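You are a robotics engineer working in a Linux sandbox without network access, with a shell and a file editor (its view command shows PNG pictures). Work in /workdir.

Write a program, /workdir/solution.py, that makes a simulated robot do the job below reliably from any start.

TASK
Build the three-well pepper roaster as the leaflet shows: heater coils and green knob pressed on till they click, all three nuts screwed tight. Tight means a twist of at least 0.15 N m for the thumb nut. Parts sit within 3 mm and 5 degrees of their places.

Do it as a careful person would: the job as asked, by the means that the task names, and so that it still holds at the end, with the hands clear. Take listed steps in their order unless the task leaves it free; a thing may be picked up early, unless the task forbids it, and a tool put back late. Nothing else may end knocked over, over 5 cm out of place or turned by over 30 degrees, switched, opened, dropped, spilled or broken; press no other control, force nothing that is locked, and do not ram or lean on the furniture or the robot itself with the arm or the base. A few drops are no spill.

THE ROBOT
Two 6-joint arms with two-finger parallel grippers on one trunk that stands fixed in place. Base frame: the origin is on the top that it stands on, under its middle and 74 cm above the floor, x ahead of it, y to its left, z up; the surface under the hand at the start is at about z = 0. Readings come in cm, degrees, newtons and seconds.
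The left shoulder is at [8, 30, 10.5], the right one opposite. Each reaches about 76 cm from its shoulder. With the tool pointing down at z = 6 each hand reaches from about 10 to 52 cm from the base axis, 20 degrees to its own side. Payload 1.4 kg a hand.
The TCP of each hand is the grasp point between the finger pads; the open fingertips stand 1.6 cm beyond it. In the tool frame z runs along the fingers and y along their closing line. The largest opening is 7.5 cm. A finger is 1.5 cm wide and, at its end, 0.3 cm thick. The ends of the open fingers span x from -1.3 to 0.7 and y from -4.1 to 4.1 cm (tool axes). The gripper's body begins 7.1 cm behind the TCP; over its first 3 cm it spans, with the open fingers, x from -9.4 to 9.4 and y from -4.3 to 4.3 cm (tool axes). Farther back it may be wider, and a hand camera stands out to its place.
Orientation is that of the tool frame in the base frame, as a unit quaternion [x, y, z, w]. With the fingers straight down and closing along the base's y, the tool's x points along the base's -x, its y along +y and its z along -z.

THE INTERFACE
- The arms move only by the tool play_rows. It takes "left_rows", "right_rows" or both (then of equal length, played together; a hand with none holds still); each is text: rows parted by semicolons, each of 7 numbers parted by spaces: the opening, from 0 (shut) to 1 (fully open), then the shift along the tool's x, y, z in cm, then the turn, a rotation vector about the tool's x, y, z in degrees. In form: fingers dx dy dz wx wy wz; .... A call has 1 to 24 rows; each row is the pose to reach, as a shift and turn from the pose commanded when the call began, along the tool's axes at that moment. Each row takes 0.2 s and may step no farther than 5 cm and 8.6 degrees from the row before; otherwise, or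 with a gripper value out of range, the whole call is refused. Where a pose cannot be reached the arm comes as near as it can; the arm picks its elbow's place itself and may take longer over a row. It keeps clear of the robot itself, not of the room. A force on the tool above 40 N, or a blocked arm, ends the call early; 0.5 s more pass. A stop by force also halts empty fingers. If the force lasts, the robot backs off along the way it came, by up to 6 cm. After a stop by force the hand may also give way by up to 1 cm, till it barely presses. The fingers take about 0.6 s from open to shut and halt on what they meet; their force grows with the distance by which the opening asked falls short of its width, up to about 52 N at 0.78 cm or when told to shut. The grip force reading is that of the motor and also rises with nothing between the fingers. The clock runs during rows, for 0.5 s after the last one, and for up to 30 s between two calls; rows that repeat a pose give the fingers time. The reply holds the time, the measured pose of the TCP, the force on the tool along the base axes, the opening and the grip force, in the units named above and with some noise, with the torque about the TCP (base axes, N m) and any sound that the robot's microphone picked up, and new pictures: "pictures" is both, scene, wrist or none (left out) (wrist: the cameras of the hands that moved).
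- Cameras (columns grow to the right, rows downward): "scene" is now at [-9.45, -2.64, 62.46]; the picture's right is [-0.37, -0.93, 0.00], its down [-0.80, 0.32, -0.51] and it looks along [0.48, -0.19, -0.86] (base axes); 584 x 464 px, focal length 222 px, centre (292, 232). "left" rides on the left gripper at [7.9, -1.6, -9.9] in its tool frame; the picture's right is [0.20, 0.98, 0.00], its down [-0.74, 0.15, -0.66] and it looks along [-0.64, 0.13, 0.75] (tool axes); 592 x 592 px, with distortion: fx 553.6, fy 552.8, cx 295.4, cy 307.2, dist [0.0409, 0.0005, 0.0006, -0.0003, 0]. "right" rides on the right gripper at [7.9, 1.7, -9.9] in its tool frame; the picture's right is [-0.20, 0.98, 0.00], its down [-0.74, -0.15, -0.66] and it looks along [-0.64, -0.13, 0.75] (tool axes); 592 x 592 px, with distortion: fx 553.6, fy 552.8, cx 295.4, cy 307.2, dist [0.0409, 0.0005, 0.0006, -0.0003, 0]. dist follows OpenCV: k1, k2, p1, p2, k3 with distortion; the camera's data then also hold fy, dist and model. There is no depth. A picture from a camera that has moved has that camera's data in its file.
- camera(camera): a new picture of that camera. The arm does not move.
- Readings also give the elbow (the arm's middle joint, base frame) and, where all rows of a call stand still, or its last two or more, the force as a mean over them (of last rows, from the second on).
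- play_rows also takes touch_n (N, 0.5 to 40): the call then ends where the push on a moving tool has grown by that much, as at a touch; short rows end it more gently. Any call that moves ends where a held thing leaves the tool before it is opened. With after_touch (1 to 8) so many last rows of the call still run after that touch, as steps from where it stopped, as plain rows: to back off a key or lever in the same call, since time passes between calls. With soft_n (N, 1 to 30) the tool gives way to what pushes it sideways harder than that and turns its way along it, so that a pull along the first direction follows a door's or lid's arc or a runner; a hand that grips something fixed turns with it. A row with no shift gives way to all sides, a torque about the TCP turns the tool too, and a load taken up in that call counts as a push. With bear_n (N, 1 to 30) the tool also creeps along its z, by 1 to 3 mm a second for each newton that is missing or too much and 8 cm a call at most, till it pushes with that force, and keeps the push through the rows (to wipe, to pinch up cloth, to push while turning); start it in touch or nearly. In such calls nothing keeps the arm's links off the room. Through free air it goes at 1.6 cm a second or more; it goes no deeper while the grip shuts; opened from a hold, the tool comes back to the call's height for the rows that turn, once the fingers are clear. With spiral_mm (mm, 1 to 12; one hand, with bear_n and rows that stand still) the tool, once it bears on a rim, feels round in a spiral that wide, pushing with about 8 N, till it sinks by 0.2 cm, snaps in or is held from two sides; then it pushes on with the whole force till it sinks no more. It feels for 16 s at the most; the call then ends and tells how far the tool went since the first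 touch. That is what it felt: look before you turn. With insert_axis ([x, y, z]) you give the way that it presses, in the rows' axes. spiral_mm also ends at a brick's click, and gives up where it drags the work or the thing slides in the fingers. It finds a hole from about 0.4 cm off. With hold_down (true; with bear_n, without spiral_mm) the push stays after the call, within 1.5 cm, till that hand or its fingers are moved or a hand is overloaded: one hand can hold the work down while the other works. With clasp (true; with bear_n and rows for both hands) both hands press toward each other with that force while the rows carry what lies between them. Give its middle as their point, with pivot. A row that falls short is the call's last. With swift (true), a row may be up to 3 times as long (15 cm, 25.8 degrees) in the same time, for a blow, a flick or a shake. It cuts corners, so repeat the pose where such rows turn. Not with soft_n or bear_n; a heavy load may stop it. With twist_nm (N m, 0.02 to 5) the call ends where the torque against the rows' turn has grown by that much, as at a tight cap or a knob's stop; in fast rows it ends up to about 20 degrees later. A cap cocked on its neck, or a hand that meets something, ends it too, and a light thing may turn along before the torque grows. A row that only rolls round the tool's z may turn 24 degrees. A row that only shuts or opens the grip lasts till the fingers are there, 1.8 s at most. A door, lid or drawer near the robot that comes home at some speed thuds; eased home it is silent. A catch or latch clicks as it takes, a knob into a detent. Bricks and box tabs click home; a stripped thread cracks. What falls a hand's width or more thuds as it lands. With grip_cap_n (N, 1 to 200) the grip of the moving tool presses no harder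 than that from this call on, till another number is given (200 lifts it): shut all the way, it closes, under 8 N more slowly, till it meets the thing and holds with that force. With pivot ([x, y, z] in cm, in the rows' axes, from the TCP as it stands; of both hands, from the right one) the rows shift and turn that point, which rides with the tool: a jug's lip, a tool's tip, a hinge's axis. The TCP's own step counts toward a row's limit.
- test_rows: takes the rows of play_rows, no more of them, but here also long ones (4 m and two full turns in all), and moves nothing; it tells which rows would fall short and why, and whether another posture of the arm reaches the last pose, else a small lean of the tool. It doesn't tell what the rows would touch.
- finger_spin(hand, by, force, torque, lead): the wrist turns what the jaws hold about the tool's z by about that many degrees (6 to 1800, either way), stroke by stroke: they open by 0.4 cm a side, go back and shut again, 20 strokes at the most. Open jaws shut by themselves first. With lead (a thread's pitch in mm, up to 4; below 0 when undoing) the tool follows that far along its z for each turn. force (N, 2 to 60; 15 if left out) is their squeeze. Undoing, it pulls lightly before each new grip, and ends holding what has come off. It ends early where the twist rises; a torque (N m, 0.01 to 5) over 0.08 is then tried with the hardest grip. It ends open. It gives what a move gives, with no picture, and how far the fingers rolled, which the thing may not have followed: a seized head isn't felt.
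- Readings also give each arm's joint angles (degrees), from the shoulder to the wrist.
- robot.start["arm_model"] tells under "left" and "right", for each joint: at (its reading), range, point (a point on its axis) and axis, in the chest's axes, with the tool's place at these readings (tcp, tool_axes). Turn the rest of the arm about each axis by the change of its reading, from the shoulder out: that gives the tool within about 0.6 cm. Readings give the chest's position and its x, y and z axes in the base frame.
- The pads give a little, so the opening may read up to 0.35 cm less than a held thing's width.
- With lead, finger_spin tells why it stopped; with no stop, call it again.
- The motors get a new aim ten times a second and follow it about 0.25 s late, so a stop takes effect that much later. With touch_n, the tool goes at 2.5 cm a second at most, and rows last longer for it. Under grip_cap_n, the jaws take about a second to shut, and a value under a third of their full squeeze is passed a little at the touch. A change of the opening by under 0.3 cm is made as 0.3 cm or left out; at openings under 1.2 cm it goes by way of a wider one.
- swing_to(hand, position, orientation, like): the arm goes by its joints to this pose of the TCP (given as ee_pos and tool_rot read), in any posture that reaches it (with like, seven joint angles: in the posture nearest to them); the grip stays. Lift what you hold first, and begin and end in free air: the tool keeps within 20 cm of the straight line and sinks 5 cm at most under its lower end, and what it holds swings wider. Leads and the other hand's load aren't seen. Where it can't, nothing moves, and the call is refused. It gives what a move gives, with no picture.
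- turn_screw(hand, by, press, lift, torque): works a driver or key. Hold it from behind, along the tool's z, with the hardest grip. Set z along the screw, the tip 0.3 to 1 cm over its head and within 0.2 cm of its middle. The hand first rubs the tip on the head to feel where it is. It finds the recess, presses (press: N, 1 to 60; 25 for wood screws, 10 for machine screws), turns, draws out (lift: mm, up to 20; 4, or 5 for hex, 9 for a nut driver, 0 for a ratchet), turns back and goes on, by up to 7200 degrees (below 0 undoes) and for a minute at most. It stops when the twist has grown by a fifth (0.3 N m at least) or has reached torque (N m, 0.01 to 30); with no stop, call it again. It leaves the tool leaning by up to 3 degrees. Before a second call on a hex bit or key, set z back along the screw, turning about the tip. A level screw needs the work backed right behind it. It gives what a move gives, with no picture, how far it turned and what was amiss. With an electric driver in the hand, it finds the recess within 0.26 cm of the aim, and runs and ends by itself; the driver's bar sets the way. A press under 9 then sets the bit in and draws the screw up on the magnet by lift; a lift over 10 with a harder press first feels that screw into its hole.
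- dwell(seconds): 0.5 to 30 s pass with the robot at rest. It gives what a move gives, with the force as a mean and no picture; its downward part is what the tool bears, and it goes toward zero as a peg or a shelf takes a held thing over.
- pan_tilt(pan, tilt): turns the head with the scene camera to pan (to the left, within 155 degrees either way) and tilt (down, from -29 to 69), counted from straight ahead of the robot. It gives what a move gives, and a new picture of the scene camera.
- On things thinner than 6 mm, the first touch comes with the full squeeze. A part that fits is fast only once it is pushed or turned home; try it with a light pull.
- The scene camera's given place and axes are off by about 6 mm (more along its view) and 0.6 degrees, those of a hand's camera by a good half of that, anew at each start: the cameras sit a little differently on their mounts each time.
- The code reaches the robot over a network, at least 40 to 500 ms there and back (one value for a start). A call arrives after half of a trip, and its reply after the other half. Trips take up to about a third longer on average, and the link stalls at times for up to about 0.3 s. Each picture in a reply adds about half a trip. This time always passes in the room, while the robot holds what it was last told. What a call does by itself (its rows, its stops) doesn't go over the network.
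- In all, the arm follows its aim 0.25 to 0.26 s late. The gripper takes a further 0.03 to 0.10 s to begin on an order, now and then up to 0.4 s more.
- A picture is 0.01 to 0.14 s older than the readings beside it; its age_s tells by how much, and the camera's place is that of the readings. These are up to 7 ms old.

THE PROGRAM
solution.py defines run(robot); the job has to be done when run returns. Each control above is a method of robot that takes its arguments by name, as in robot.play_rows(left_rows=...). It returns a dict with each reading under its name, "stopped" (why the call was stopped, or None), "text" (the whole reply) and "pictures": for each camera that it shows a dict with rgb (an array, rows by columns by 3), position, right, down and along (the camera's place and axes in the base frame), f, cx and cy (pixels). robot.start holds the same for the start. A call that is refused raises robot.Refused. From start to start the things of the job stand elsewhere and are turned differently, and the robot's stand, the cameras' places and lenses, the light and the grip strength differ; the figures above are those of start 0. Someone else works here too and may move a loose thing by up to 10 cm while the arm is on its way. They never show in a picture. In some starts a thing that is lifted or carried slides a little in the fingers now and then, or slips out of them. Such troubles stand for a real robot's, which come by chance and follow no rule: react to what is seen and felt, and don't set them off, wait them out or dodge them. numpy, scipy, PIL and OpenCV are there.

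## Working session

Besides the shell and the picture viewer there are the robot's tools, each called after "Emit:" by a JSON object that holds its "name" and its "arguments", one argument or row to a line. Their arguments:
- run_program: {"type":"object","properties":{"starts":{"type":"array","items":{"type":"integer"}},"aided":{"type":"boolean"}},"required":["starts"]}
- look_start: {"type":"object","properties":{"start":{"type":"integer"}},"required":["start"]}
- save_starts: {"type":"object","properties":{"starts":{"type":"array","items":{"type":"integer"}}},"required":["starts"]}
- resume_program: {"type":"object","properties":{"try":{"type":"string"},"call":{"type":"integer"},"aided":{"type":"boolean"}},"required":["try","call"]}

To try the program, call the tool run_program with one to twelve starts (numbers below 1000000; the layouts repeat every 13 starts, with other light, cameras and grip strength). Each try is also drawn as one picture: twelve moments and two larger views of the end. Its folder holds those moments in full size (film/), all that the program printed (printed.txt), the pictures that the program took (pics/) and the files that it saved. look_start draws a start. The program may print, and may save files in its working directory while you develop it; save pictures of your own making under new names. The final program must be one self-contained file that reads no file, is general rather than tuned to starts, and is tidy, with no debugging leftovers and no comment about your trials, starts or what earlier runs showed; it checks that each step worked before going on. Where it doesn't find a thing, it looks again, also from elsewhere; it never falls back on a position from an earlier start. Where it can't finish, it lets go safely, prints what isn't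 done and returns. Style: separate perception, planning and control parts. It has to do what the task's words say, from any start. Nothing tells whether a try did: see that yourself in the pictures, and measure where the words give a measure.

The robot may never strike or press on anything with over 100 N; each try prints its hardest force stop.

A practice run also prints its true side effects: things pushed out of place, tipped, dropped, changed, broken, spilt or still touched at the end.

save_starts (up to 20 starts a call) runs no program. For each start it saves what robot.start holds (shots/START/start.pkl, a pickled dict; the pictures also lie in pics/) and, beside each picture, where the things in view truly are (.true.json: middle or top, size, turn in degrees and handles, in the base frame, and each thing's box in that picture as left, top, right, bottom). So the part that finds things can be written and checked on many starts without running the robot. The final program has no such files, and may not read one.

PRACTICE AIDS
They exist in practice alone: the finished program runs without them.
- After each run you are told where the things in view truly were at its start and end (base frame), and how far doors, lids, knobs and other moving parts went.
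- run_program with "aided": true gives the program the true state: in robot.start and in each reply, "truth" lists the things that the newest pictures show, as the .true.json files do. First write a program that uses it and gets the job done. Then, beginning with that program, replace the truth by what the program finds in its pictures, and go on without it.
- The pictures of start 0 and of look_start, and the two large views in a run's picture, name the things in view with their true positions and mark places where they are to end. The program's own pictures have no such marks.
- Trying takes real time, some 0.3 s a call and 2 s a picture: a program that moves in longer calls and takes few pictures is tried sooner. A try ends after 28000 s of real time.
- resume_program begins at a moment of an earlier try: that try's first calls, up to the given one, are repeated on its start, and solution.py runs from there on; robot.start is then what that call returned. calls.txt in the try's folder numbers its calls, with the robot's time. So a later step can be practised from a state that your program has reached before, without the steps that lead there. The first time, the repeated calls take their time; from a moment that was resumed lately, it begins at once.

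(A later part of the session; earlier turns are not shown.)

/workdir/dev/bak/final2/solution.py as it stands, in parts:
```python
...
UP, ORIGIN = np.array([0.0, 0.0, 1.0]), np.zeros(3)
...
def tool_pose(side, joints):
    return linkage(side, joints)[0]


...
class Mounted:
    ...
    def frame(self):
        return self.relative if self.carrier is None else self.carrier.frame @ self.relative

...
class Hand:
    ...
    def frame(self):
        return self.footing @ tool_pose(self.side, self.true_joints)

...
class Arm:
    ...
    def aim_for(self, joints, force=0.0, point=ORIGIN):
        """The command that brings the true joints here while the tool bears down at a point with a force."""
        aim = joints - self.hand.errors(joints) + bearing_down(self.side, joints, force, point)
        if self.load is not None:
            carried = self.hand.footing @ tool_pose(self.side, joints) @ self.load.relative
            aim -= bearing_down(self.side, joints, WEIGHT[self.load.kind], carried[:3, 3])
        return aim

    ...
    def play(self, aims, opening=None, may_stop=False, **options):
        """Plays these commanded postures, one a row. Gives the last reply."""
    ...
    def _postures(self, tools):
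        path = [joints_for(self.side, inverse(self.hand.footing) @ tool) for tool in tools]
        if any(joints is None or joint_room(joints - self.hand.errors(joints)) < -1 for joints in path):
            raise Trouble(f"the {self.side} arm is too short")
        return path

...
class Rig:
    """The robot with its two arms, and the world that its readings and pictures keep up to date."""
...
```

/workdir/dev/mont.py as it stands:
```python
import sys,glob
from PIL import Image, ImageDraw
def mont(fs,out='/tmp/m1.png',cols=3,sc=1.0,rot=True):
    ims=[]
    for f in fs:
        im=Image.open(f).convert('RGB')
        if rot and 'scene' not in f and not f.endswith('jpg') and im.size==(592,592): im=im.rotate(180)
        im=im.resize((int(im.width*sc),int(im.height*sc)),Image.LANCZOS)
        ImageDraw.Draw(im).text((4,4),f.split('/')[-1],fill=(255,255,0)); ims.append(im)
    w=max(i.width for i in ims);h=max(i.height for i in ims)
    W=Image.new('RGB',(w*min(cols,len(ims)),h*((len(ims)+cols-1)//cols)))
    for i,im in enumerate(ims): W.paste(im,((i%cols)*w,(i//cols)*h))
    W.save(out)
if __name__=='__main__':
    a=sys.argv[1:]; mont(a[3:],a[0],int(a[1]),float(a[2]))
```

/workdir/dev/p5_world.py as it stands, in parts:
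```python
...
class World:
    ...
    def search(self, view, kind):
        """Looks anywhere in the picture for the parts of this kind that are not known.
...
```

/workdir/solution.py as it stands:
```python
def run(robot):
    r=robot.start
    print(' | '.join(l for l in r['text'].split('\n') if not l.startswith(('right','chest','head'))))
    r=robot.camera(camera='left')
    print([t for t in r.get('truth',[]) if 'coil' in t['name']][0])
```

Emit:
{"name": "resume_program", "arguments": {
  "try": "041_start58",
  "call": 299,
  "aided": true
}}

```text
start 58: the program ran to its end; ended at 936 s after 1 calls; force stops 0; side effects: pr heater is still touched; picture: runs/044_start58/film.png
truly, at the start (base frame, cm): roaster base middle [28.4, -15.0, 7.8], turned -90.0 degrees; clay well middle [44.9, -8.7, 5.6], turned -100.0 degrees; clay well middle [45.9, 9.3, 5.6], turned -124.0 degrees; clay well middle [42.7, 20.1, 5.6], turned -107.0 degrees; roaster shell middle [40.5, -38.0, 5.6], turned -89.0 degrees; roaster top plate middle [21.3, -54.7, 1.4], turned -63.0 degrees; well lid middle [26.7, -0.2, 1.6], turned -97.0 degrees; well lid middle [15.1, 1.8, 1.6], turned -95.0 degrees; well lid middle [11.2, 11.7, 1.6], turned -104.0 degrees; heater coil middle [36.3, 1.0, 3.7], turned -89.0 degrees; heater coil middle [27.9, 11.0, 3.7], turned -92.0 degrees; heater coil middle [28.2, 26.4, 3.7], turned -98.0 degrees; thumb nut middle [12.6, -17.2, 0.7], turned -68.0 degrees; thumb nut middle [26.2, -35.2, 0.7], turned -125.0 degrees; green knob middle [15.0, -10.3, 0.9], turned -108.0 degrees; leaflet middle [62.2, -26.7, 13.3], turned -92.0 degrees
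truly, at the end (base frame, cm): roaster base middle [28.4, -15.0, 7.8], turned -90.0 degrees; clay well middle [26.6, 9.6, 5.6], turned -74.0 degrees; clay well middle [46.0, 9.4, 5.6], turned -123.0 degrees; clay well middle [42.7, 20.1, 5.6], turned -107.0 degrees; roaster shell middle [40.5, -38.0, 5.6], turned -89.0 degrees; roaster top plate middle [21.3, -54.7, 1.4], turned -63.0 degrees; well lid middle [26.7, -0.2, 1.6], turned -97.0 degrees; well lid middle [15.1, 1.8, 1.6], turned -95.0 degrees; well lid middle [11.2, 11.7, 1.6], turned -104.0 degrees; heater coil middle [35.1, -14.9, 6.9], turned 35.0 degrees; heater coil middle [28.2, -19.0, 6.9], turned 167.0 degrees; heater coil middle [28.2, -11.0, 6.9], turned -108.0 degrees; thumb nut middle [12.6, -17.2, 0.7], turned -68.0 degrees; thumb nut middle [26.2, -35.2, 0.7], turned -125.0 degrees; green knob middle [15.0, -10.3, 0.9], turned -108.0 degrees; leaflet middle [62.2, -26.7, 13.3], turned -92.0 degrees
time_s: 935.9 | left_ee_pos: [35.43, -13.17, 9.72] | left_tool_rot: [0.506, 0.828, -0.156, 0.186] | left_contact_force: [-0.2, 1.3, 0.5] | left_moment: [-0.08, 0.06, 0.03] | left_finger_gap: 6.84 | left_grasp_force: 52.8 | left_joint angles: [53.7, 43.8, 0.0, 52.1, 57.2, 81.8, -7.2] | left_elbow: [18.02, 13.71, 29.62] | left joints allow a turn about the tool's z of: [110.0, -130.0] | stops so far: 7 | stopped in row 9 (left hand): the arm was blocked; the commanded pose is now the measured one
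{'name': 'heater coil', 'centre': [35.1, -14.9, 6.9], 'size': [7.0, 7.0, 7.4], 'yaw': 35.0, 'tilt': 180, 'foot_top_z': [3.2, 10.6]}
```

```bash
cd /workdir/dev
cat > x12.py <<'E'


def run(robot):
    rig = Rig(robot); arm = rig.arms["left"]
    tool, point = arm.hand.frame.copy(), np.array([35.5, -13.2, 9.7]) + np.array([-0.3, -1.8, -6.4])
    joints = arm._postures([tool])[0]
    def show(tag, r):
        lag = arm.hand.joints
        print(tag, r["left_ee_pos"], r["left_contact_force"], r.get("left_mean force"), r.get("heard"), r["stopped"])
    before = 0
    for f in (10, 18, 22, 24, 26, 28, 30, 32, 34, 37, 40):
        aims = np.array([arm.aim_for(joints, x, point) for x in np.r_[np.linspace(before, f, 4)[1:], f, f, f]])
        r = arm.play(aims, may_stop=True)
        show(f"{f} lead {np.round(aims[-1]-arm.hand.joints,1)} tcp {np.round(tool_pose('left',aims[-1])[:3,3]-tool_pose('left',arm.hand.joints)[:3,3],1)}", r)
        before = f
        if arm.halt or r.get("heard"): break
    if r.get("heard"): return
    for n in (20, 30, 30):
        R = Rotation.from_quat(r["left_tool_rot"]).as_matrix()
        try:
            r = robot.play_rows(left_rows=";".join(["0 0 0 0 0 0 0"] * 24), bear_n=n, insert_axis=list(R.T @ -UP))
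        except robot.Refused as e:
            print(e); break
        show(f"bear {n}", r); print([l for l in r["text"].split("\n") if not l.startswith(("left_", "right", "chest", "head", "time"))])
        if r.get("heard"): break
E
cat p[0-9]_*.py x12.py > ../solution.py; sed -n 235,504p p6_plan.py
```

```text
# ======================================================================================
# Planning: where the parts go, and how to hold them
# ======================================================================================
class Grip:
    """How a kind of part is handled.

    tip: height of the fingertips on the part; width: what lies between them; aside: a wall pinch's way from the axis;
    opening, release: the gap before taking it and after; gates: heights over its seat at which it enters a guide;
    rest: the height to which it sinks without being pressed or turned; coax: the push that may help it into a guide;
    circle: the radius in which it feels for its last guide, if it hides that from the camera.
    """

    def __init__(self, tip, width, opening, release, gates, rest=0.0, aside=0.0, coax=0.0, circle=0.0):
        self.tip, self.width, self.opening, self.release = tip, width, opening, release
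        self.gates, self.rest, self.aside, self.coax, self.circle = gates, rest, aside, coax, circle


GRIPS = {"coil": Grip(5.3, 7.0, WIDEST, WIDEST, (0.65,), rest=0.12, coax=5.0),
         "well": Grip(8.6, 6.0, WIDEST, 7.2, (7.4,)),
         "shell": Grip(8.8, 0.35, 2.6, 1.4, (13.2, 8.2, 1.45), aside=8.86, circle=0.35),
         "plate": Grip(0.9, 1.6, 3.6, 3.0, (2.0,)),
         "nut": Grip(0.35, 2.25, 4.0, 3.6, (1.6,), rest=0.7, coax=3.0),
         "lid": Grip(1.75, 1.75, 3.8, 3.2, (0.7,)),
         "knob": Grip(0.45, 2.6, 4.4, 3.2, (0.95,), rest=0.3, coax=6.0)}
SEATS = {"coil": [ring + FLOOR * UP for ring in RINGS], "well": [ring + FLOOR * UP for ring in RINGS],
         "shell": [LEDGE * UP], "plate": [13.6 * UP], "nut": [rod + 14.0 * UP for rod in RODS],
         "lid": [ring + 13.7 * UP for ring in RINGS], "knob": [SHAFT + 2.3 * UP]}
HOVER, NUT_GRIP_LIFT, THREAD_PITCH, BEST_MERIT = 1.0, 0.25, 0.1, 2.8
PITCHES = (0, 7, 14, 21, 28, 35, 42, 50, -10, -20, -28, -36)


def lowest_fingertip(tool):
    return carry(tool, corners(FINGER[:2]))[..., 2].min()


def grasp_pose(kind, pitch, flank):
    """The tool's pose in the frame of a part that it takes with heading zero."""
    grip, rotation = GRIPS[kind], hand_rotation(0.0, pitch)
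    depth = Body(SHAPES[kind], np.eye(4)).height - grip.tip
    pad = rotation @ (-0.15, 0.0, TIP - 0.45 * depth)
    return pose((-pad[0], flank * grip.aside, grip.tip - lowest_fingertip(pose(rotation=rotation))), rotation)


def clearing_lift(body, tool):
    """How far the open hand rises from a pose to be clear of a body."""
    return body.levels[1] - lowest_fingertip(tool) + HOVER


def hand_clears(side, kind, hold):
    """Whether the gripper's body and the camera stay off a part that is held this way."""
    case = CASE_BEADS[side]
    return body_gap(_as_beads(carry(hold, case[:, :3]), case[:, 3]), Body(SHAPES[kind], np.eye(4))) >= 0.5


class Stance:
    """A way to stand at a part or a seat: the part's yaw in the frame of that place, and how good it is."""

    def __init__(self, yaw, merit):
        self.yaw, self.merit = yaw, merit


def comfort(gap):
    return np.sqrt(gap) if gap > 0.1 else 3.2 * gap


def best_stance(space, frame, grasp, lifts, opening, yaws, least_gap):
    """Of the yaws of a grasp about a frame's axis, the one with the most room at the lifts (highest first), or None."""
    reachable = []
    for yaw in yaws:
        tool, postures = frame @ pose(rotation=about_z(yaw)) @ grasp, []
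        for lift in lifts:
            postures.append(space.solve(shifted(tool, lift * UP), LEAST_ROOM if least_gap > 0 else 1.0))
            if postures[-1] is None:
                break
        else:
            room = min(space.room(joints) for joints in postures)
            twisted = max(abs(joints[4] - 90) + 0.25 * abs(joints[5]) for joints in postures)
            reachable.append((0.08 * min(room, 12.0) - 0.006 * twisted, yaw, postures))
    best = None
    for ease, yaw, postures in sorted(reachable, key=lambda found: -found[0]):
        gaps = []
        for joints in postures:
            gaps.append(min(space.gap(joints, opening, table=False), 1.5))
            merit = ease + comfort(min(gaps)) + 0.5 * comfort(gaps[0])
            if gaps[-1] < least_gap or (best is not None and merit <= best.merit):
                break
        else:
            best = Stance(yaw, merit)
    return best


def pick_stance(space, part, grasp, opening, yaws):
    lift = clearing_lift(part.body, part.frame @ grasp)
    return best_stance(space, part.frame, grasp, (lift, 0.0, lift / 2), opening, yaws, 0.1)


def seat_stance(space, kind, seat, grasp, turned=0.0, least_gap=0.05):
    """`turned` is the yaw of the grasp on a part that has to sit the right way round."""
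    grip = GRIPS[kind]
    top = max(grip.gates[0] + HOVER + 0.5, clearing_lift(Body(SHAPES[kind], seat), seat @ grasp))
    yaws = turned + np.arange(0, 360, PERIOD.get(kind, 2 if kind == "knob" else 6))
    if kind in PRESSED:
        postures = [space.solve(seat @ pose(rotation=about_z(yaw)) @ grasp) for yaw in yaws]
        yaws = [yaw for yaw, joints in zip(yaws, postures)
                if joints is not None and space.can_press(joints, seat[:3, 3])]
    bottom = NUT_GRIP_LIFT if kind == "nut" else 0.0
    return best_stance(space, seat, grasp, [top, *np.arange(bottom, top - 1, 2.0)], grip.release, yaws,
                       least_gap - 0.45 * (kind == "knob"))


class Plan:
    """Which arm takes a part, the tool's pose on the part, and how good the stances for taking and setting down are.

    `width` is what will lie between the fingers, and `opening` their gap before that.
    """

    def __init__(self, side, pitch, hold, width, opening, taking, merit):
        self.side, self.pitch, self.hold, self.width, self.opening = side, pitch, hold, width, opening
        self.taking, self.merit = taking, merit


def plan_transfer(world, part, seat):
    """The best plan for bringing a part to a seat, or None. Grasps that have failed on it are shunned.

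    A nut that is hard to get at may be taken with the hand leaning sideways: it squares itself between the pads.
    """
    grip, best = GRIPS[part.kind], None
    spaces = [Space(world, side, None, [part], alone=True) for side in SHOULDER]
    leans = list(product(PITCHES, [0])) + (list(product((-20, -28), (-16, 16))) if part.kind == "nut" else [])
    for (pitch, roll), space, flank in product(leans, spaces, (-1, 1) if grip.aside else (0,)):
        cost = 0.022 * abs(pitch) + 0.02 * abs(roll) + 0.25 * part.failed_grasps.count((space.side, pitch))
        cost += 0.04 * max(pitch - 30, 0) * (part.kind in PRESSED)
        grasp = grasp_pose(part.kind, pitch, flank)
        outdone = best is not None and (BEST_MERIT - cost < best.merit or (roll and best.taking > 2))
        if outdone or not hand_clears(space.side, part.kind, grasp):
            continue
        leaning = pose((0.7 + 0.032 * abs(roll)) * UP, about_x(roll)) @ pose(-0.7 * UP) @ grasp
        for yaws in [[yaw] for yaw in range(0, 360, 6)] if part.kind in PERIOD else [range(0, 360, 6)]:
            pick = pick_stance(space, part, leaning, grip.opening, yaws)
            stance = pick and seat_stance(space, part.kind, seat, grasp, pick.yaw)
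            if stance:
                merit = 0.7 * min(pick.merit, stance.merit) + 0.3 * stance.merit - cost
                if best is None or merit > best.merit:
                    hold = pose(rotation=about_z(pick.yaw)) @ leaning
                    best = Plan(space.side, pitch, hold, grip.width, grip.opening, pick.merit, merit)
    return best


def plan_turning(spaces, seat):
    """The arm and grasp that turn a nut on this seat farthest in a stroke, with the stroke's first and last yaw."""
    found = []
    for space, pitch in product(spaces, PITCHES[1:6]):
        grasp = grasp_pose("nut", pitch, 0)

        def fits(yaw):
            tool = seat @ pose(rotation=about_z(yaw)) @ grasp
            postures = [space.solve(shifted(tool, lift * UP), 5.0) for lift in (NUT_GRIP_LIFT, 1.0, 2.5)]
            return (all(joints is not None for joints in postures) and abs(postures[0][4] - 90) < 40
                    and space.gap(postures[0], GRIPS["nut"].opening, table=False) > 0.15)
        stance = seat_stance(space, "nut", seat, grasp)
        if stance:
            first, last = (stance.yaw + step * len(list(takewhile(fits, stance.yaw + step * np.arange(1, 30))))
                           for step in (3.0, -3.0))
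            found.append((first - last - 1.5 * pitch, space.side, grasp, first, last))
    if not found:
        raise Trouble("no arm can turn the nut")
    return max(found, key=lambda choice: choice[0])[1:]


def free_spots(world, part):
    """A few places on the table where a part can be stood, spread over the best reach of the arms."""
    places, body, spots = table_grid(2.0).reshape(-1, 3), part.body, []
    places = places[world.free_for(part, places, 3.5) & world.within_bounds(places, body.radius + 3, 14)]
    awkwardness = [abs(flat_distance(np.abs(place), SHOULDER["left"]) - 30) + 0.15 * abs(place[1]) for place in places]
    for place in places[np.argsort(awkwardness, kind="stable")]:
        if len(spots) < 12 and all(flat_distance(place, spot) > 7 for spot in spots + part.awkward_places):
            spots.append(place)
    return [pose(spot) for spot in spots]


# A fallen part is held at one of these heights on its axis, and falls upright when it is let go within this tilt.
WAISTS = {"coil": (5.8, 3.7, 1.6), "well": (9.2, 7.4, 5.0, 2.0), "nut": (0.7,), "lid": (0.95,), "knob": (0.7,)}
STEADY = {"coil": 15, "well": 12, "shell": 30, "plate": 30, "nut": 35, "lid": 65, "knob": 35}
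ON_ITS_SIDE, ON_ITS_HEAD = 2.0, 4.0


def off_table(tool):
    return shifted(tool, max(0.3 - lowest_fingertip(tool), 0.0) * UP)


def plan_setting_down(space, kind, hold, opening, spots, to_beat=-9.0):
    """The merit and the tool's pose for putting a part down, or None.

    It is stood upright if the hold allows that. Else it is laid across the arm's reach, from where it is easy to right,
    and at worst it is left on its head.
    """
    best = None
    tilts = [(0, 0.0)] + [(sign * share * STEADY[kind], 0.5 * share) for share in (0.5, 1) for sign in (-1, 1)]
    tilts += [(sign * (tilt + more), ON_ITS_SIDE + tilt / 500 + more / 150)
              for tilt in FALLEN.get(kind, ())[:1] for more in (0, 12, 25) for sign in (-1, 1)] + [(180, ON_ITS_HEAD)]
    square = pose(rotation=about_z(90 - bearing(hold[:3, 1]))) @ hold
    for (tilt, cost), spot in product(tilts, spots):
        if BEST_MERIT - cost < to_beat + 0.2:
            break
        grasp = off_table(resting(kind, tilt) @ square)
        if carry(grasp, CASE_BEADS[space.side][:, :3])[:, 2].min() < 0.5:
            continue
        lift = clearing_lift(Body(SHAPES[kind], resting(kind, tilt)), grasp) + 1.0
        outward = bearing(spot[:3, 3] - SHOULDER[space.side]) + 180 * (tilt < 0)
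        yaws = [yaw for yaw in range(0, 360, 12) if abs(tilt) < 90 or 65 < abs(wrapped(yaw - outward)) < 135]
        stance = best_stance(space, spot, grasp, (0.0, lift, lift / 2), opening, yaws, 0.3)
        if stance and stance.merit - cost > to_beat:
            to_beat = stance.merit - cost
            best = to_beat, spot @ pose(rotation=about_z(stance.yaw)) @ grasp
    return best


def holds_across(part):
    """The pitches and the tool's poses on a fallen part at which the fingers close on the level, across its axis."""
    pad = np.array([-0.2, 0.0, TIP - min(0.6 * part.body.radius, 1.2)])
    headings = bearing(part.frame[:3, 2]) + np.arange(0, 360, 180 if lean(part.frame) < 160 else 20)
    for waist, heading, pitch in product(WAISTS[part.kind], headings, range(-42, 57, 7)):
        rotation = hand_rotation(heading, pitch)
        yield pitch, inverse(part.frame) @ off_table(pose(carry(part.frame, waist * UP) - rotation @ pad, rotation))


def plan_righting(world, part):
    """The best plan for standing a fallen part up. Failing that, for laying it on its side with more room. Or None."""
    width, spots, choices, best = 2 * part.body.radius, free_spots(world, part), [], None
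    opening = min(width + 1.8, WIDEST)
    for space in (Space(world, side, None, [part], alone=True) for side in SHOULDER):
        for pitch, hold in holds_across(part):
            pick = hand_clears(space.side, part.kind, hold) and pick_stance(space, part, hold, opening, [0])
            if pick:
                cost = 0.006 * abs(pitch) + 0.25 * part.failed_grasps.count((space.side, pitch))
                choices.append((0.5 * pick.merit - cost, space, pitch, hold))
    for taking, space, pitch, hold in sorted(choices, key=lambda choice: -choice[0]):
        found = plan_setting_down(space, part.kind, hold, opening, spots, -9.0 if best is None else best.merit - taking)
        if found:
            best = Plan(space.side, pitch, hold, width, opening, taking, taking + found[0])
    return best


def plan_shifting(world, part):
    """A plan for taking a part only to put it down elsewhere, or None."""
    if part.fallen:
        return plan_righting(world, part)
    return next(filter(None, (plan_transfer(world, part, spot) for spot in free_spots(world, part)[:6])), None)


def next_transfer(world, kind):
    """Pairs the loose parts of a kind with the free seats. Gives the next pair, with its plan if there is one.

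    A hard seat comes early, while there is room round it, and a part that is hard to take comes late, likewise.
    """
    parts = [part for part in world.parts if part.kind == kind and part.known]
    free = [seat for seat in SEATS[kind] if not any(part.seated and part.seat is seat for part in parts)]
    loose = [part for part in parts if not part.seated and not part.fallen]
    loose = [part for part in loose if part.carrier is world.base][:1] or loose
    plans = [[plan_transfer(world, part, world.base.frame @ pose(seat))
              if part.carrier is None or part.seat is seat else None for seat in free] for part in loose]
    merits = np.array([[-9.0 if plan is None else plan.merit for plan in row] for row in plans])
    rows = np.arange(len(loose))
    pairing = min(permutations(range(len(free)), len(loose)), key=lambda order: np.exp(-2 * merits[rows, order]).sum())
    chosen = [(part, free[column], row[column]) for part, row, column in zip(loose, plans, pairing)]
    return min(chosen, key=lambda pair: np.inf if pair[2] is None else pair[2].merit + 5 * max(2.4 - pair[2].taking, 0))
```

Emit:
{"name": "resume_program", "arguments": {
  "try": "041_start58",
  "call": 299
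}}

```text
start 58: the program ran to its end; ended at 967 s after 9 calls; force stops 0; side effects: pr heater is still touched; pr base is still touched; pr heater is still touched; picture: runs/045_start58/film.png
truly, at the start (base frame, cm): roaster base middle [28.4, -15.0, 7.8], turned -90.0 degrees; clay well middle [44.9, -8.7, 5.6], turned -100.0 degrees; clay well middle [45.9, 9.3, 5.6], turned -124.0 degrees; clay well middle [42.7, 20.1, 5.6], turned -107.0 degrees; roaster shell middle [40.5, -38.0, 5.6], turned -89.0 degrees; roaster top plate middle [21.3, -54.7, 1.4], turned -63.0 degrees; well lid middle [26.7, -0.2, 1.6], turned -97.0 degrees; well lid middle [15.1, 1.8, 1.6], turned -95.0 degrees; well lid middle [11.2, 11.7, 1.6], turned -104.0 degrees; heater coil middle [36.3, 1.0, 3.7], turned -89.0 degrees; heater coil middle [27.9, 11.0, 3.7], turned -92.0 degrees; heater coil middle [28.2, 26.4, 3.7], turned -98.0 degrees; thumb nut middle [12.6, -17.2, 0.7], turned -68.0 degrees; thumb nut middle [26.2, -35.2, 0.7], turned -125.0 degrees; green knob middle [15.0, -10.3, 0.9], turned -108.0 degrees; leaflet middle [62.2, -26.7, 13.3], turned -92.0 degrees
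truly, at the end (base frame, cm): roaster base middle [28.4, -15.0, 7.8], turned -90.0 degrees; clay well middle [26.6, 9.6, 5.6], turned -74.0 degrees; clay well middle [46.0, 9.4, 5.6], turned -123.0 degrees; clay well middle [42.7, 20.1, 5.6], turned -107.0 degrees; roaster shell middle [40.5, -38.0, 5.6], turned -89.0 degrees; roaster top plate middle [21.3, -54.7, 1.4], turned -63.0 degrees; well lid middle [26.7, -0.2, 1.6], turned -97.0 degrees; well lid middle [15.1, 1.8, 1.6], turned -95.0 degrees; well lid middle [11.2, 11.7, 1.6], turned -104.0 degrees; heater coil middle [35.4, -15.4, 7.3], turned 37.0 degrees; heater coil middle [28.2, -19.0, 6.9], turned 167.0 degrees; heater coil middle [28.2, -11.0, 6.9], turned -108.0 degrees; thumb nut middle [12.6, -17.2, 0.7], turned -68.0 degrees; thumb nut middle [26.2, -35.2, 0.7], turned -125.0 degrees; green knob middle [15.0, -10.3, 0.9], turned -108.0 degrees; leaflet middle [62.2, -26.7, 13.3], turned -92.0 degrees
10 lead [-0.1  2.5  1.4  4.2 -0.1 -0.8] tcp [-1.4  2.1 -3.2] [35.37, -12.47, 8.08] [0.2, 1.1, 7.0] [-0.29, 0.59, 6.9] None None
18 lead [ 0.2  5.2  2.6  8.4  1.5 -2. ] tcp [-2.8  4.4 -5.9] [35.43, -12.3, 7.49] [2.7, -3.5, 16.7] [2.97, -3.69, 16.83] None None
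22 lead [ 0.3  6.5  3.6 10.3  2.3 -2.5] tcp [-3.5  5.7 -7.1] [35.41, -12.27, 7.31] [0.2, -1.1, 18.0] [0.34, -0.73, 18.15] None None
24 lead [ 0.3  7.1  3.7 11.2  2.6 -2.8] tcp [-3.7  6.3 -7.6] [35.27, -12.19, 7.08] [-0.1, -0.2, 19.4] [0.46, -0.93, 20.03] None None
26 lead [ 0.3  7.8  4.3 12.   3.1 -3. ] tcp [-4.   6.9 -8.2] [35.23, -12.18, 7.01] [2.1, -2.0, 21.5] [2.02, -2.12, 22.19] None None
28 lead [ 0.6  8.6  5.3 13.5  4.5 -4.1] tcp [-4.6  8.1 -9.3] [35.37, -12.64, 7.51] [1.4, -1.9, 2.1] [1.9, -2.27, 23.57] None stopped in row 6 (left hand): the arm was blocked (hand on something outside); the commanded pose is now the measured one
bear 20 [35.34, -12.98, 7.29] [0.7, 0.4, 21.1] [0.64, -1.36, 19.86] None None
["left joints allow a turn about the tool's z of: [110.0, -120.0]", 'stops so far: 8']
bear 30 [35.53, -13.19, 6.54] [-4.7, 5.7, 30.5] [-3.17, 3.61, 27.53] None None
["left joints allow a turn about the tool's z of: [110.0, -120.0]", 'stops so far: 8']
bear 30 [35.53, -13.23, 6.49] [-5.8, 8.1, 32.5] [-5.16, 6.56, 31.62] None None
["left joints allow a turn about the tool's z of: [110.0, -120.0]", 'stops so far: 8']
```

```bash
cd /workdir/dev; sed -i 's/    rig = Rig(robot); arm = rig.arms\["left"\]/    rig = Rig(robot); arm = rig.arms["left"]; arm.opening = 0.0/' x12.py; cat p[0-9]_*.py x12.py > ../solution.py; grep -n "def can_press" -A12 p6_plan.py; grep -n "push" dbg.py; grep -h -i "push\|snap" /workdir/runs/039_start45/printed.txt | head -30 | cut -c1-220
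```

```text
99:    def can_press(self, joints, point):
100-        """Whether the soft arm can be commanded far enough beyond a posture to press its hardest at a point."""
101-        aim = joints + bearing_down(self.side, joints, HARDEST_PRESS, point)
102-        return self.room(aim) >= 0 and guard_gap(self.side, aim - self.errors) >= 0.6
103-
104-    def gap(self, joints, opening, table=True):
105-        return self.gaps(joints, opening, table)[0]
106-
107-    def gaps(self, joints, opening, table=True):
108-        """The least distance of arm, hand and load from all that they keep clear of, and from the parts alone.
109-
110-        Without `table`, the fingers may go near that.
111-        """
39:wrap(Arm,'push',lambda s,g,b,tool,pt,fs,*a,**k: log('    [%d] push %.0f'%(N(),fs[-1]),s.force,(s.hand.frame-tool)[:3,3],s.sounds))
```

Emit:
{"name": "resume_program", "arguments": {
  "try": "041_start58",
  "call": 299
}}

```text
start 58: the program ran to its end; ended at 963 s after 8 calls; force stops 0; side effects: pr heater is still touched; pr base is still touched; picture: runs/046_start58/film.png
truly, at the start (base frame, cm): roaster base middle [28.4, -15.0, 7.8], turned -90.0 degrees; clay well middle [44.9, -8.7, 5.6], turned -100.0 degrees; clay well middle [45.9, 9.3, 5.6], turned -124.0 degrees; clay well middle [42.7, 20.1, 5.6], turned -107.0 degrees; roaster shell middle [40.5, -38.0, 5.6], turned -89.0 degrees; roaster top plate middle [21.3, -54.7, 1.4], turned -63.0 degrees; well lid middle [26.7, -0.2, 1.6], turned -97.0 degrees; well lid middle [15.1, 1.8, 1.6], turned -95.0 degrees; well lid middle [11.2, 11.7, 1.6], turned -104.0 degrees; heater coil middle [36.3, 1.0, 3.7], turned -89.0 degrees; heater coil middle [27.9, 11.0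, 3.7], turned -92.0 degrees; heater coil middle [28.2, 26.4, 3.7], turned -98.0 degrees; thumb nut middle [12.6, -17.2, 0.7], turned -68.0 degrees; thumb nut middle [26.2, -35.2, 0.7], turned -125.0 degrees; green knob middle [15.0, -10.3, 0.9], turned -108.0 degrees; leaflet middle [62.2, -26.7, 13.3], turned -92.0 degrees
truly, at the end (base frame, cm): roaster base middle [28.4, -15.0, 7.8], turned -90.0 degrees; clay well middle [26.6, 9.6, 5.6], turned -74.0 degrees; clay well middle [46.0, 9.4, 5.6], turned -123.0 degrees; clay well middle [42.7, 20.1, 5.6], turned -107.0 degrees; roaster shell middle [40.5, -38.0, 5.6], turned -89.0 degrees; roaster top plate middle [21.3, -54.7, 1.4], turned -63.0 degrees; well lid middle [26.7, -0.2, 1.6], turned -97.0 degrees; well lid middle [15.1, 1.8, 1.6], turned -95.0 degrees; well lid middle [11.2, 11.7, 1.6], turned -104.0 degrees; heater coil middle [35.2, -15.1, 7.0], turned 35.0 degrees; heater coil middle [28.2, -19.0, 6.9], turned 167.0 degrees; heater coil middle [28.2, -11.0, 6.9], turned -108.0 degrees; thumb nut middle [12.6, -17.2, 0.7], turned -68.0 degrees; thumb nut middle [26.2, -35.2, 0.7], turned -125.0 degrees; green knob middle [15.0, -10.3, 0.9], turned -108.0 degrees; leaflet middle [62.2, -26.7, 13.3], turned -92.0 degrees
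10 lead [-0.1  3.7  2.1  4.8  1.1 -0.2] tcp [-1.5  2.7 -4.6] [35.47, -13.06, 9.55] [1.0, 0.3, 12.3] [0.17, 0.17, 11.78] None None
18 lead [ 0.   6.5  3.6  8.2  2.1 -0.4] tcp [-2.7  4.8 -7.5] [35.41, -12.73, 9.16] [2.7, -2.9, 22.5] [1.5, -2.1, 21.32] None None
22 lead [ 0.   8.   4.3 10.2  2.5 -0.5] tcp [-3.5  6.1 -8.9] [35.44, -12.67, 9.07] [-0.7, 0.4, 23.3] [-0.53, -0.16, 23.38] None None
24 lead [-0.1  8.7  4.5 11.3  2.7 -0.5] tcp [-3.8  6.7 -9.4] [35.42, -12.63, 8.87] [1.2, -2.8, 25.8] [0.66, -2.15, 25.81] None None
26 lead [ 0.  10.   5.5 13.   4.1 -1.1] tcp [ -4.3   7.9 -10.9] [35.45, -13.17, 9.72] [-0.2, 1.1, 0.3] [-1.39, 1.56, 25.05] None stopped in row 6 (left hand): the arm was blocked; the commanded pose is now the measured one
bear 20 [35.44, -13.32, 9.37] [-0.7, 2.1, 19.5] [0.81, 0.12, 15.29] None None
["left joints allow a turn about the tool's z of: [110.0, -130.0]", 'stops so far: 8']
bear 30 [35.51, -13.44, 8.46] [-5.0, 7.0, 29.1] [-3.76, 6.69, 26.54] None None
["left joints allow a turn about the tool's z of: [110.0, -130.0]", 'stops so far: 8']
bear 30 [35.5, -13.47, 8.37] [-4.2, 8.1, 31.0] [-4.82, 7.78, 30.81] None None
["left joints allow a turn about the tool's z of: [110.0, -130.0]", 'stops so far: 8']
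```

```bash
cd /workdir/runs; ls 039_start45 | grep -v pkl | head; grep -h "push" 039_start45/log*.txt | head -24 | cut -c1-200; grep -n "HARDEST_PRESS\|^STIFFNESS" /workdir/dev/p*.py; sed -n 1,60p /workdir/dev/dbg.py | cut -c1-260
```

```text
calls.txt
film
film.png
log.txt
pics
printed.txt
solution.py
    [45] push 8 [-0.1 -0.1  6.5] [0.16 0.22 0.16] []
    [46] push 15 [ 0.1  0.  14.3] [0.12 0.39 0.11] []
    [47] push 22 [-0.5  0.9 19.3] [ 0.01  0.65 -0.07] []
    [48] push 28 [-0.6 -2.2 26.1] [ 0.01  0.84 -0.61] ['snap']
    [49] push 0 [ 0.7 -1.3  1.2] [0.11 0.08 0.04] ['snap']
    [83] push 8 [3.9 0.3 8.3] [ 0.06 -0.13  0.06] []
    [84] push 15 [ 0.1  0.  12.2] [ 0.05 -0.06  0.09] []
    [85] push 22 [ 0.9  0.  20.5] [ 0.02 -0.11  0.12] []
    [86] push 28 [ 1.4  0.8 24.8] [-0.12 -0.2  -0.1 ] ['snap']
    [87] push 0 [ 0.5  0.1 -1.7] [ 0.02 -0.02 -0.12] ['snap']
    [114] push 8 [2.  1.4 6.7] [-0.02  0.01  0.15] []
    [115] push 15 [ 1.9  1.1 14.5] [0.01 0.   0.16] []
    [116] push 22 [ 1.   0.  18.6] [0.07 0.02 0.1 ] ['snap']
    [117] push 0 [1.5 3.  0.5] [ 0.11 -0.01  0.01] ['snap']
    [852] push 0 [-1.5  2.8  2.3] [0.02 0.04 0.46] []
    [858] push 8 [-1.3 -0.9  6.3] [-0.09 -0.08 -0.02] []
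    [859] push 15 [-1.   1.7 13.3] [-0.09 -0.11 -0.04] []
    [860] push 22 [-0.9  3.1 18. ] [-0.08 -0.18 -0.11] ['snap']
    [861] push 0 [-1.3  1.7 -0.6] [-0.04 -0.03 -0.17] ['snap']
/workdir/dev/p2_robot.py:85:STIFFNESS = np.radians([80.0, 80.0, 80.0, 10.0, 10.0, 10.0])
/workdir/dev/p6_plan.py:4:FAR_ENOUGH, TRAVEL_GAP, SLANT, LEAST_ROOM, HARDEST_PRESS = 4.0, 2.5, 8.0, 2.5, 42.0
/workdir/dev/p6_plan.py:101:        aim = joints + bearing_down(self.side, joints, HARDEST_PRESS, point)
import pickle,time,json,os,sys,traceback,types
np.set_printoptions(precision=2,suppress=True,linewidth=220)
KIND={'roaster base':'base','clay well':'well','heater coil':'coil','roaster shell':'shell','roaster top plate':'plate','well lid':'lid','thumb nut':'nut','green knob':'knob'}
def truth_frame(t):
    T=pose([*t['centre'][:2],t['foot_top_z'][0]],about_z(t['yaw']+90))
    return T@pose([2.1,0,0]) if t['name']=='roaster base' else T
LOG=open('log.txt','w')
def log(*a): print(*a,file=LOG,flush=True)
def say(*a): print(*a); log(*a)
class Spy:
    def __init__(s,robot,n=0): s.r=robot; s.n=n; s.start=robot.start; s.Refused=robot.Refused; s.last=robot.start; s.truth=robot.start.get('truth'); s.t=robot.start['time_s']
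    def __getattr__(s,k):
        if k.startswith('__'): raise AttributeError(k)
        f=getattr(s.r,k)
        def g(**kw):
            r=f(**kw); s.n+=1; s.last=r; s.t=r.get('time_s',s.t)
            if r.get('pictures') and r.get('truth'): s.truth=r['truth']
            ex=[l for l in r['text'].split('\n') if 'out of reach' in l or not l.startswith(('left','right','chest','head','time','truth','picture','stops so far'))]
            if ex and k!='camera': (say if 'thud' in str(ex) or 'leant' in str(ex) or 'pop' in str(ex) else log)('  [%d t=%.0f] %s'%(s.n,s.t,' | '.join(ex)[:300 if 'thud' not in str(ex) else 30]))
            return r
        return g
JOB=[None]
def wrap(cls,name,after=None,before=None):
    old=getattr(cls,name)
    def f(self,*a,**k):
        b=before(self,*a,**k) if before else None
        r=old(self,*a,**k)
        if after: after(self,r,b,*a,**k)
        return r
    setattr(cls,name,f)
def N(): return JOB[0].rig.robot.n
def _view(self,v,b,name,reply=None):
    r=self.robot; v.tag='%03d_%s'%(r.n,name)
    p={k:x for k,x in (reply or r.last)['pictures'][name].items()}; p['rgb']=cv2.imencode('.png',np.asarray(p['rgb']))[1]
    cov=self.world.belief.cov; pickle.dump(dict(name=name,world=self.world,truth=r.truth,picture=p),open('v%s.pkl'%v.tag,'wb'))
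wrap(Rig,'view',_view)
wrap(World,'find',lambda s,f,b,v,p,*a,**k: log('     %s %s %.2f/%d%s'%(getattr(v,'tag',''),p.kind,f.share,f.count,'' if f.good else '!'),f.twist))
wrap(Arm,'ease',lambda s,g,b,tool,*a,**k: log('    [%d] ease %s'%(N(),s.side),'miss %.2f'%s.miss(tool),s.hand.true_joints-g,'F',s.force))
wrap(Arm,'push',lambda s,g,b,tool,pt,fs,*a,**k: log('    [%d] push %.0f'%(N(),fs[-1]),s.force,(s.hand.frame-tool)[:3,3],s.sounds))
PLAYS=[]
wrap(Fitter,'feel_thread',lambda s,r,b,arm,goal: log('   [%d] thread at %.2f'%(N(),s.height(arm.load,goal))))
wrap(Arm,'read',lambda s,r,b,reply: setattr(s,'force',np.array(reply[s.side+'_contact_force'])))
wrap(Arm,'sweep',lambda s,g,b,tools,gap,*a,**k: gap or log('    [%d] sweep twist %.2f gap %.2f'%(N(),s.twist,s.hand.gap)))
wrap(Arm,'play',lambda s,r,b,aims,*a,**k: PLAYS.append((N(),s.side,s.load and s.load.kind,np.array(aims[-3:]),s.hand.joints,s.force,s.twist,s.hand.gap,r[s.side+'_grasp_force'])))
def _sink(s,ok,b,arm,goal,gate,bottom): log('   [%d] sink %s gate %.1f'%(N(),arm.load.kind,gate),ok,'from',b[0][:3],'to',rel(JOB[0],arm.load,goal),b[1])
wrap(Fitter,'sink',_sink,lambda s,arm,goal,gate,bottom:(rel(JOB[0],arm.load,goal),true_rel(JOB[0],arm.load)))
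wrap(Fitter,'pick',lambda s,r,b,arm,part,plan: log('  [%d] picked gap %.2f'%(N(),arm.hand.gap),motion_twist(part.relative@plan.hold,ORIGIN)),
   lambda s,arm,part,plan: log('[%d t=%.0f] pick'%(N(),s.rig.robot.t),part.kind,part.place[:2],plan.side,'pitch %.0f'%plan.pitch,'yaw %.0f roll %.0f'%(bearing(part.frame[:3,:3]@plan.hold[:3,1])-90,np.degrees(plan.hold[2,1])),'merit %.1f %.1f'%(plan.taking,plan
wrap(Fitter,'fit',lambda s,r,p,arm: (log('  [%d] fitted'%N(),p.relative[:3,3]-p.seat,'lean %.1f'%lean(p.relative),true_rel(JOB[0],p)),save(JOB[0],p.kind+str(N()))),lambda s,arm: arm.load)
wrap(Fitter,'screw',lambda s,r,b,p: save(JOB[0],'tight'+str(N())))
wrap(World,'lose',None,lambda s,p: log('  [%d] lose'%N(),p.kind,p.place))
wrap(Job,'recover',None,lambda s,t: (log('  [%d t=%.0f] recover'%(N(),s.rig.robot.t),[(a.hand.gap,a.hand.frame[:3,3].round(1).tolist()) for a in s.arms.values() if a.hand.frame[2,3]<27 or a.load]),log(t if isinstance(t,Trouble) else ''.join(traceback.format_ex
wrap(Scout,'survey',lambda s,r,b: (audit(JOB[0]),save(JOB[0],'survey')))
wrap(Scout,'look_at',lambda s,r,b,t,*a,**k: log('  [%d] look_at'%N(),t,r is not None,[p.kind for p in s.world.missing()]))
wrap(World,'identify',lambda s,r,b,v,p: log('  [%d] identify'%N(),p.kind,p.known,p.body.middle,'tilt %.0f axis %.0f'%(lean(p.frame),bearing(p.frame[:3,2])),true_rel(JOB[0],p)))
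wrap(Fitter,'put_down',lambda s,r,p,arm: (log('  [%d] put down'%N(),p.kind,p.body.middle,'tilt %.0f'%lean(p.frame)),save(JOB[0],'down%d'%N())),lambda s,arm: arm.load)
def audit(job):
    W=job.world; ts=things(job); o=''
    for t in ts:
        F=truth_frame(t); k=KIND[t['name']]
```

```bash
cd /workdir/runs; python - <<'E'
import glob,re,collections
rows=[]
for f in sorted(glob.glob('0[23]*_start*/log.txt')):
    run=f.split('/')[0]
    if int(run[:3])<29: continue
    kind=side=None; seq=[]; stop=[]
    for l in open(f):
        m=re.search(r'\] pick (\w+) \[.*?\] (left|right) pitch (-?\d+)',l)
        if m: kind,side,pitch=m.groups(); seq=[]; stop=[]
        if 'blocked' in l or 'force' in l and 'stopped' in l: stop.append(('B' if 'blocked' in l else 'F'))
        m=re.search(r'push (-?\d+) \[\s*(\S+)\s+(\S+)\s+([^\]\s]+)\s*\] \[.*?\] (\[.*\])',l)
        if m and kind in('coil','knob'):
            c=int(m.group(1))
            if c>0: seq.append((c,float(m.group(4))))
            if c>0 and 'snap' in m.group(5):
                rows.append((run,kind,side,pitch,c,[x[1] for x in seq[-2:]],''.join(stop))); seq=[]
            if c<0: rows.append((run,kind,side,pitch,'NOCLICK',seq,''.join(stop)))
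by=collections.defaultdict(list)
for r in rows: by[r[0]].append('%s%s%s:%s(%s)%s'%(r[1][0],r[2][0].upper(),r[3],r[4],','.join('%.0f'%x if not isinstance(x,tuple) else str(x) for x in r[5]),r[6]))
for k,v in by.items(): print(k,' '.join(v))
E
```

```text
031_start13 cR21:28(17,21) cR0:28(19,22) cR-20:28(19,21) kR-28:28(19,24)
031_start14 cL28:28(20,24) cR21:28(19,23) cR7:28(20,23) kR-28:28(20,24)
031_start15 cR21:28(18,19) cR0:28(18,22) cR-28:28(18,21) kR-36:22(14,21)
031_start17 cL14:28(21,23) cL0:28(21,24) cR14:28(19,22) kL-28:22(14,20)
031_start19 cL28:28(19,23) cR14:28(20,24) cR7:28(20,24) kR-20:28(20,24)
031_start20 cR28:28(19,24) cR0:28(20,24) cR-10:28(21,21) kR-28:33(26,30)
031_start21 cL21:28(20,24) cL14:28(19,26) cL7:28(19,23) kL-20:22(14,20)
031_start22 cR-20:28(18,22) cR0:28(20,24) cR-20:28(19,24) kR-36:28(19,25)
031_start23 cL28:28(19,22) cR7:28(21,23) cR14:28(19,24) kR-20:22(14,20)
031_start24 cL14:28(21,24) cL14:28(18,23) cL7:28(19,23) kL-28:28(20,24)
037_start25 cR-20:28(20,23) cR7:28(18,22) cR7:28(16,22) kR-28:28(19,24)
037_start26 cR21:28(19,22) cR0:28(19,24) cR-20:28(19,22) kR-28:28(19,25)
037_start27 cL28:28(19,24) cR21:28(19,21) cR7:28(19,22) kR-20:28(19,23)
037_start28 cR21:28(18,22) cR0:28(19,22) cR-28:28(18,22) kR-36:33(25,30)
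037_start30 cL14:28(18,23) cL14:28(20,24) cL7:28(20,24) kL-20:28(19,25)
037_start32 cL35:28(20,24) cR7:28(21,24) cR14:28(20,24) kR-20:22(12,19)
037_start33 cR28:28(19,24) cR7:28(21,24) cR-20:28(20,26) kR-28:28(21,24)
037_start34 cL14:28(18,22) cL14:28(19,24) cL7:28(19,26) kL-20:28(20,24)
037_start35 cR0:28(19,23) cR7:28(18,24) cR-20:28(18,26) kR-36:28(20,25)
037_start36 cL28:28(19,25) cR21:28(21,22) cR0:28(18,23) kR-20:28(20,25)
037_start37 cL14:28(19,22) cL14:28(19,23) cL0:28(19,23) kL-20:28(19,24)
037_start43 cL14:28(20,24) cL14:28(18,23) cL7:28(18,24) kL-20:28(19,22)
039_start25 cR21:33(22,26) cR0:28(19,22) cR-20:28(18,22) kR-28:28(20,24)
039_start40 cL28:28(20,22) cR7:28(19,24) cR-10:28(19,23) kR-20:28(18,23)
039_start43 cL14:28(19,25) cL14:28(19,22) cL7:28(20,24) kL-20:22(15,20)
039_start45 cL35:28(19,26) cR-10:28(20,25) cR7:22(14,19) kR-20:22(13,18)
039_start49 cL28:28(18,26) cR21:28(19,22) cR0:28(18,22) kR-20:22(13,19)
039_start53 cL21:28(18,25) cR0:28(20,24) cR14:28(18,23) kR-20:28(19,24)
```

```bash
cd /workdir/dev; cat p1_shapes.py | sed -n 1,100p; grep -n "EITHER_END\|^FALLEN\|^PRESSED\|^PERIOD" p*.py; cd /workdir/runs/041_start58/pics; python /workdir/dev/mont.py /tmp/m1.png 5 0.5 033_left.png 038_left.png 044_scene.png 046_scene.png 049_left.png 052_left.png 055_left.png 059_left.png 099_scene.png 103_right.png 106_right.png 110_right.png 113_right.png 117_scene.png 119_scene.png 121_right.png 125_right.png 130_right.png 133_right.png 136_right.png
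```

```text
# ======================================================================================
# The parts: each is a stack of upright cylinders with holes, its origin under its middle
# ======================================================================================
(UNKNOWN, MAT, BLACK, PLINTH, BRASS, STEEL, CLAY, CLAY_INSIDE, COIL_RIM, COIL_SIDE, COIL_INSIDE,
 ENAMEL, ENAMEL_RIM, PLATE_FACE, RED, GREEN, BRASS_SIDE, SHADE, LID_FACE, CLAY_END, SOCKET) = range(21)
LOOKS = np.array([(0, 0, 0), (88, 112, 134), (38, 38, 40), (150, 143, 132), (113, 83, 31), (130, 130, 130),
                  (135, 76, 48), (80, 43, 28), (165, 161, 152), (85, 84, 80), (105, 101, 94),
                  (130, 125, 104), (185, 179, 152), (125, 122, 116), (120, 42, 36), (45, 89, 51), (62, 54, 22),
                  (50, 48, 46), (125, 120, 116), (104, 59, 40), (18, 36, 18)], float)
SHINY = np.isin(np.arange(len(LOOKS)), (UNKNOWN, STEEL))
MAT_REACH = 56.0


class Solid:
    """An upright cylinder. `looks` are the materials of its faces, its side and its holes' walls.

    `lying` are its looks with the light from above on its side, and
    `rough` is how far flutes, threads or chamfers take its edges from the plain shape.
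    """

    def __init__(self, radius, foot, top, looks, at=(0.0, 0.0), bore=None, holes=(), outlined=True, rough=0.02, lying=None):
        self.x, self.y, self.rough = at[0], at[1], rough
        self.radius, self.foot, self.top, self.outlined = radius, foot, top, outlined
        self.looks = (looks,) * 3 if np.isscalar(looks) else looks
        self.lying = lying or self.looks
        self.holes = list(holes) + ([(self.x, self.y, bore)] if bore else [])


class Body:
    def __init__(self, solids, frame):
        self.solids, self.frame = solids, frame
        self.radius = max(np.hypot(solid.x, solid.y) + solid.radius for solid in solids)
        self.height = max(solid.top for solid in solids)

    @property
    def place(self):
        return self.frame[:3, 3]

    @property
    def middle(self):
        return carry(self.frame, UP * self.height / 2)

    @property
    def upended(self):
        """Its pose with its two ends changed about."""
        return self.frame @ pose(self.height * UP, about_y(180))

    @property
    def levels(self):
        """The heights of its lowest and its highest point."""
        upright, aslant = self.frame[2, 2], np.hypot(*self.frame[:2, 2])
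        levels = [self.place[2] + upright * height + sign * aslant * solid.radius
                  for solid in self.solids for height in (solid.foot, solid.top) for sign in (-1, 1)]
        return min(levels), max(levels)


FLOOR, LEDGE, ROD_TOP = 3.2, 2.4, 15.6
RINGS = [4.6 * direction(angle) for angle in (0, 120, 240)]
RODS = [7.0 * direction(angle) for angle in (60, 180, 300)]
SHAFT = 11.5 * direction(180)
SHAPES = {
    "base": [Solid(9.35, 1.0, LEDGE, BLACK), Solid(9.35, 0.0, 1.0, BLACK, outlined=False),
             Solid(8.6, LEDGE, 2.93, PLINTH), Solid(8.4, 2.93, FLOOR, PLINTH),
             Solid(2.3, 0.0, 2.2, BLACK, at=SHAFT, outlined=False),
             Solid(0.28, 2.2, 3.17, (COIL_RIM, BLACK, BLACK), at=SHAFT)]
    + [Solid(3.84, FLOOR, 3.85, BRASS, at=ring, bore=3.58) for ring in RINGS]
    + [Solid(0.286, FLOOR, ROD_TOP, STEEL, at=rod) for rod in RODS],
    "shell": [Solid(9.0, 0.0, 11.2, (ENAMEL_RIM, ENAMEL, ENAMEL), bore=8.74)]
    + [Solid(9.01, stripe, stripe + 0.49, RED, bore=8.95) for stripe in (1.4, 9.32)],
    "plate": [Solid(9.31, 0.02, 0.58, (PLATE_FACE, SHADE, SHADE),
                    holes=[(*ring[:2], 3.1) for ring in RINGS] + [(*rod[:2], 0.38) for rod in RODS]),
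              Solid(0.79, 0.58, 2.8, BLACK)],
    "well": [Solid(2.985, 0.35, 11.17, (CLAY, CLAY, CLAY_INSIDE), bore=2.53, rough=0.035, lying=(CLAY_END, CLAY, CLAY_INSIDE)),
             Solid(2.7, 0.1, 1.0, CLAY_INSIDE, outlined=False, lying=(CLAY_END,) * 3),
             Solid(2.55, 0.0, 0.4, CLAY, outlined=False, lying=(CLAY_END,) * 3)],
    "coil": [Solid(3.5, 6.67, 7.4, COIL_RIM, bore=3.19), Solid(3.47, 1.6, 6.67, COIL_SIDE, bore=3.25, rough=0.05),
             Solid(3.49, 0.25, 1.6, COIL_RIM, bore=3.25),
             Solid(3.3, 0.0, 7.0, (COIL_RIM, COIL_INSIDE, COIL_INSIDE), bore=3.1, outlined=False)],
    "lid": [Solid(3.05, 0.8, 1.1, (LID_FACE, STEEL, STEEL), lying=(STEEL,) * 3), Solid(0.88, 1.53, 3.06, RED, rough=0.03),
            Solid(0.75, 3.06, 3.22, RED, rough=0.03), Solid(1.0, 1.1, 1.53, LID_FACE, outlined=False),
            Solid(2.3, 0.0, 0.8, (LID_FACE, SHADE, SHADE), outlined=False, lying=(LID_FACE, STEEL, STEEL))],
    "nut": [Solid(1.1, 0.04, 1.38, (BRASS, BRASS_SIDE, SHADE), bore=0.37, rough=0.055, lying=(BRASS_SIDE, BRASS, SHADE))],
    "knob": [Solid(1.245, 0.9, 1.645, GREEN), Solid(1.31, 0.04, 0.9, GREEN, rough=0.08),
             Solid(0.33, 0.03, 0.9, SOCKET, outlined=False)],
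}
COUNTS = {"base": 1, "shell": 1, "plate": 1, "coil": 3, "well": 3, "lid": 3, "nut": 3, "knob": 1}
PRESSED = ("coil", "knob")
PERIOD = {"base": 360, "plate": 120}
WEIGHT = {"shell": 2.0, "plate": 1.0, "well": 1.0, "coil": 1.0, "lid": 0.2, "nut": 0.2, "knob": 0.1}
# The tilts at which a part can be seen to rest after a fall. A nut looks the same either way up.
FALLEN = {"coil": (90, 180), "well": (90, 180), "nut": (90,), "lid": (138, 180), "knob": (90, 180)}
EITHER_END = ("coil", "well", "knob")


def resting(kind, tilt):
    """The pose of a part that touches the table, tilted toward +x, with its middle over the origin."""
    body = Body(SHAPES[kind], pose(rotation=about_y(tilt)))
    return shifted(body.frame, (-body.middle[0], 0.0, -body.levels[0]))


p1_shapes.py:87:PRESSED = ("coil", "knob")
p1_shapes.py:88:PERIOD = {"base": 360, "plate": 120}
p1_shapes.py:91:FALLEN = {"coil": (90, 180), "well": (90, 180), "nut": (90,), "lid": (138, 180), "knob": (90, 180)}
p1_shapes.py:92:EITHER_END = ("coil", "well", "knob")
p5_world.py:422:        if (shading_favours(view, rival, body, self.bodies(without=[part])) if part.kind in EITHER_END
```

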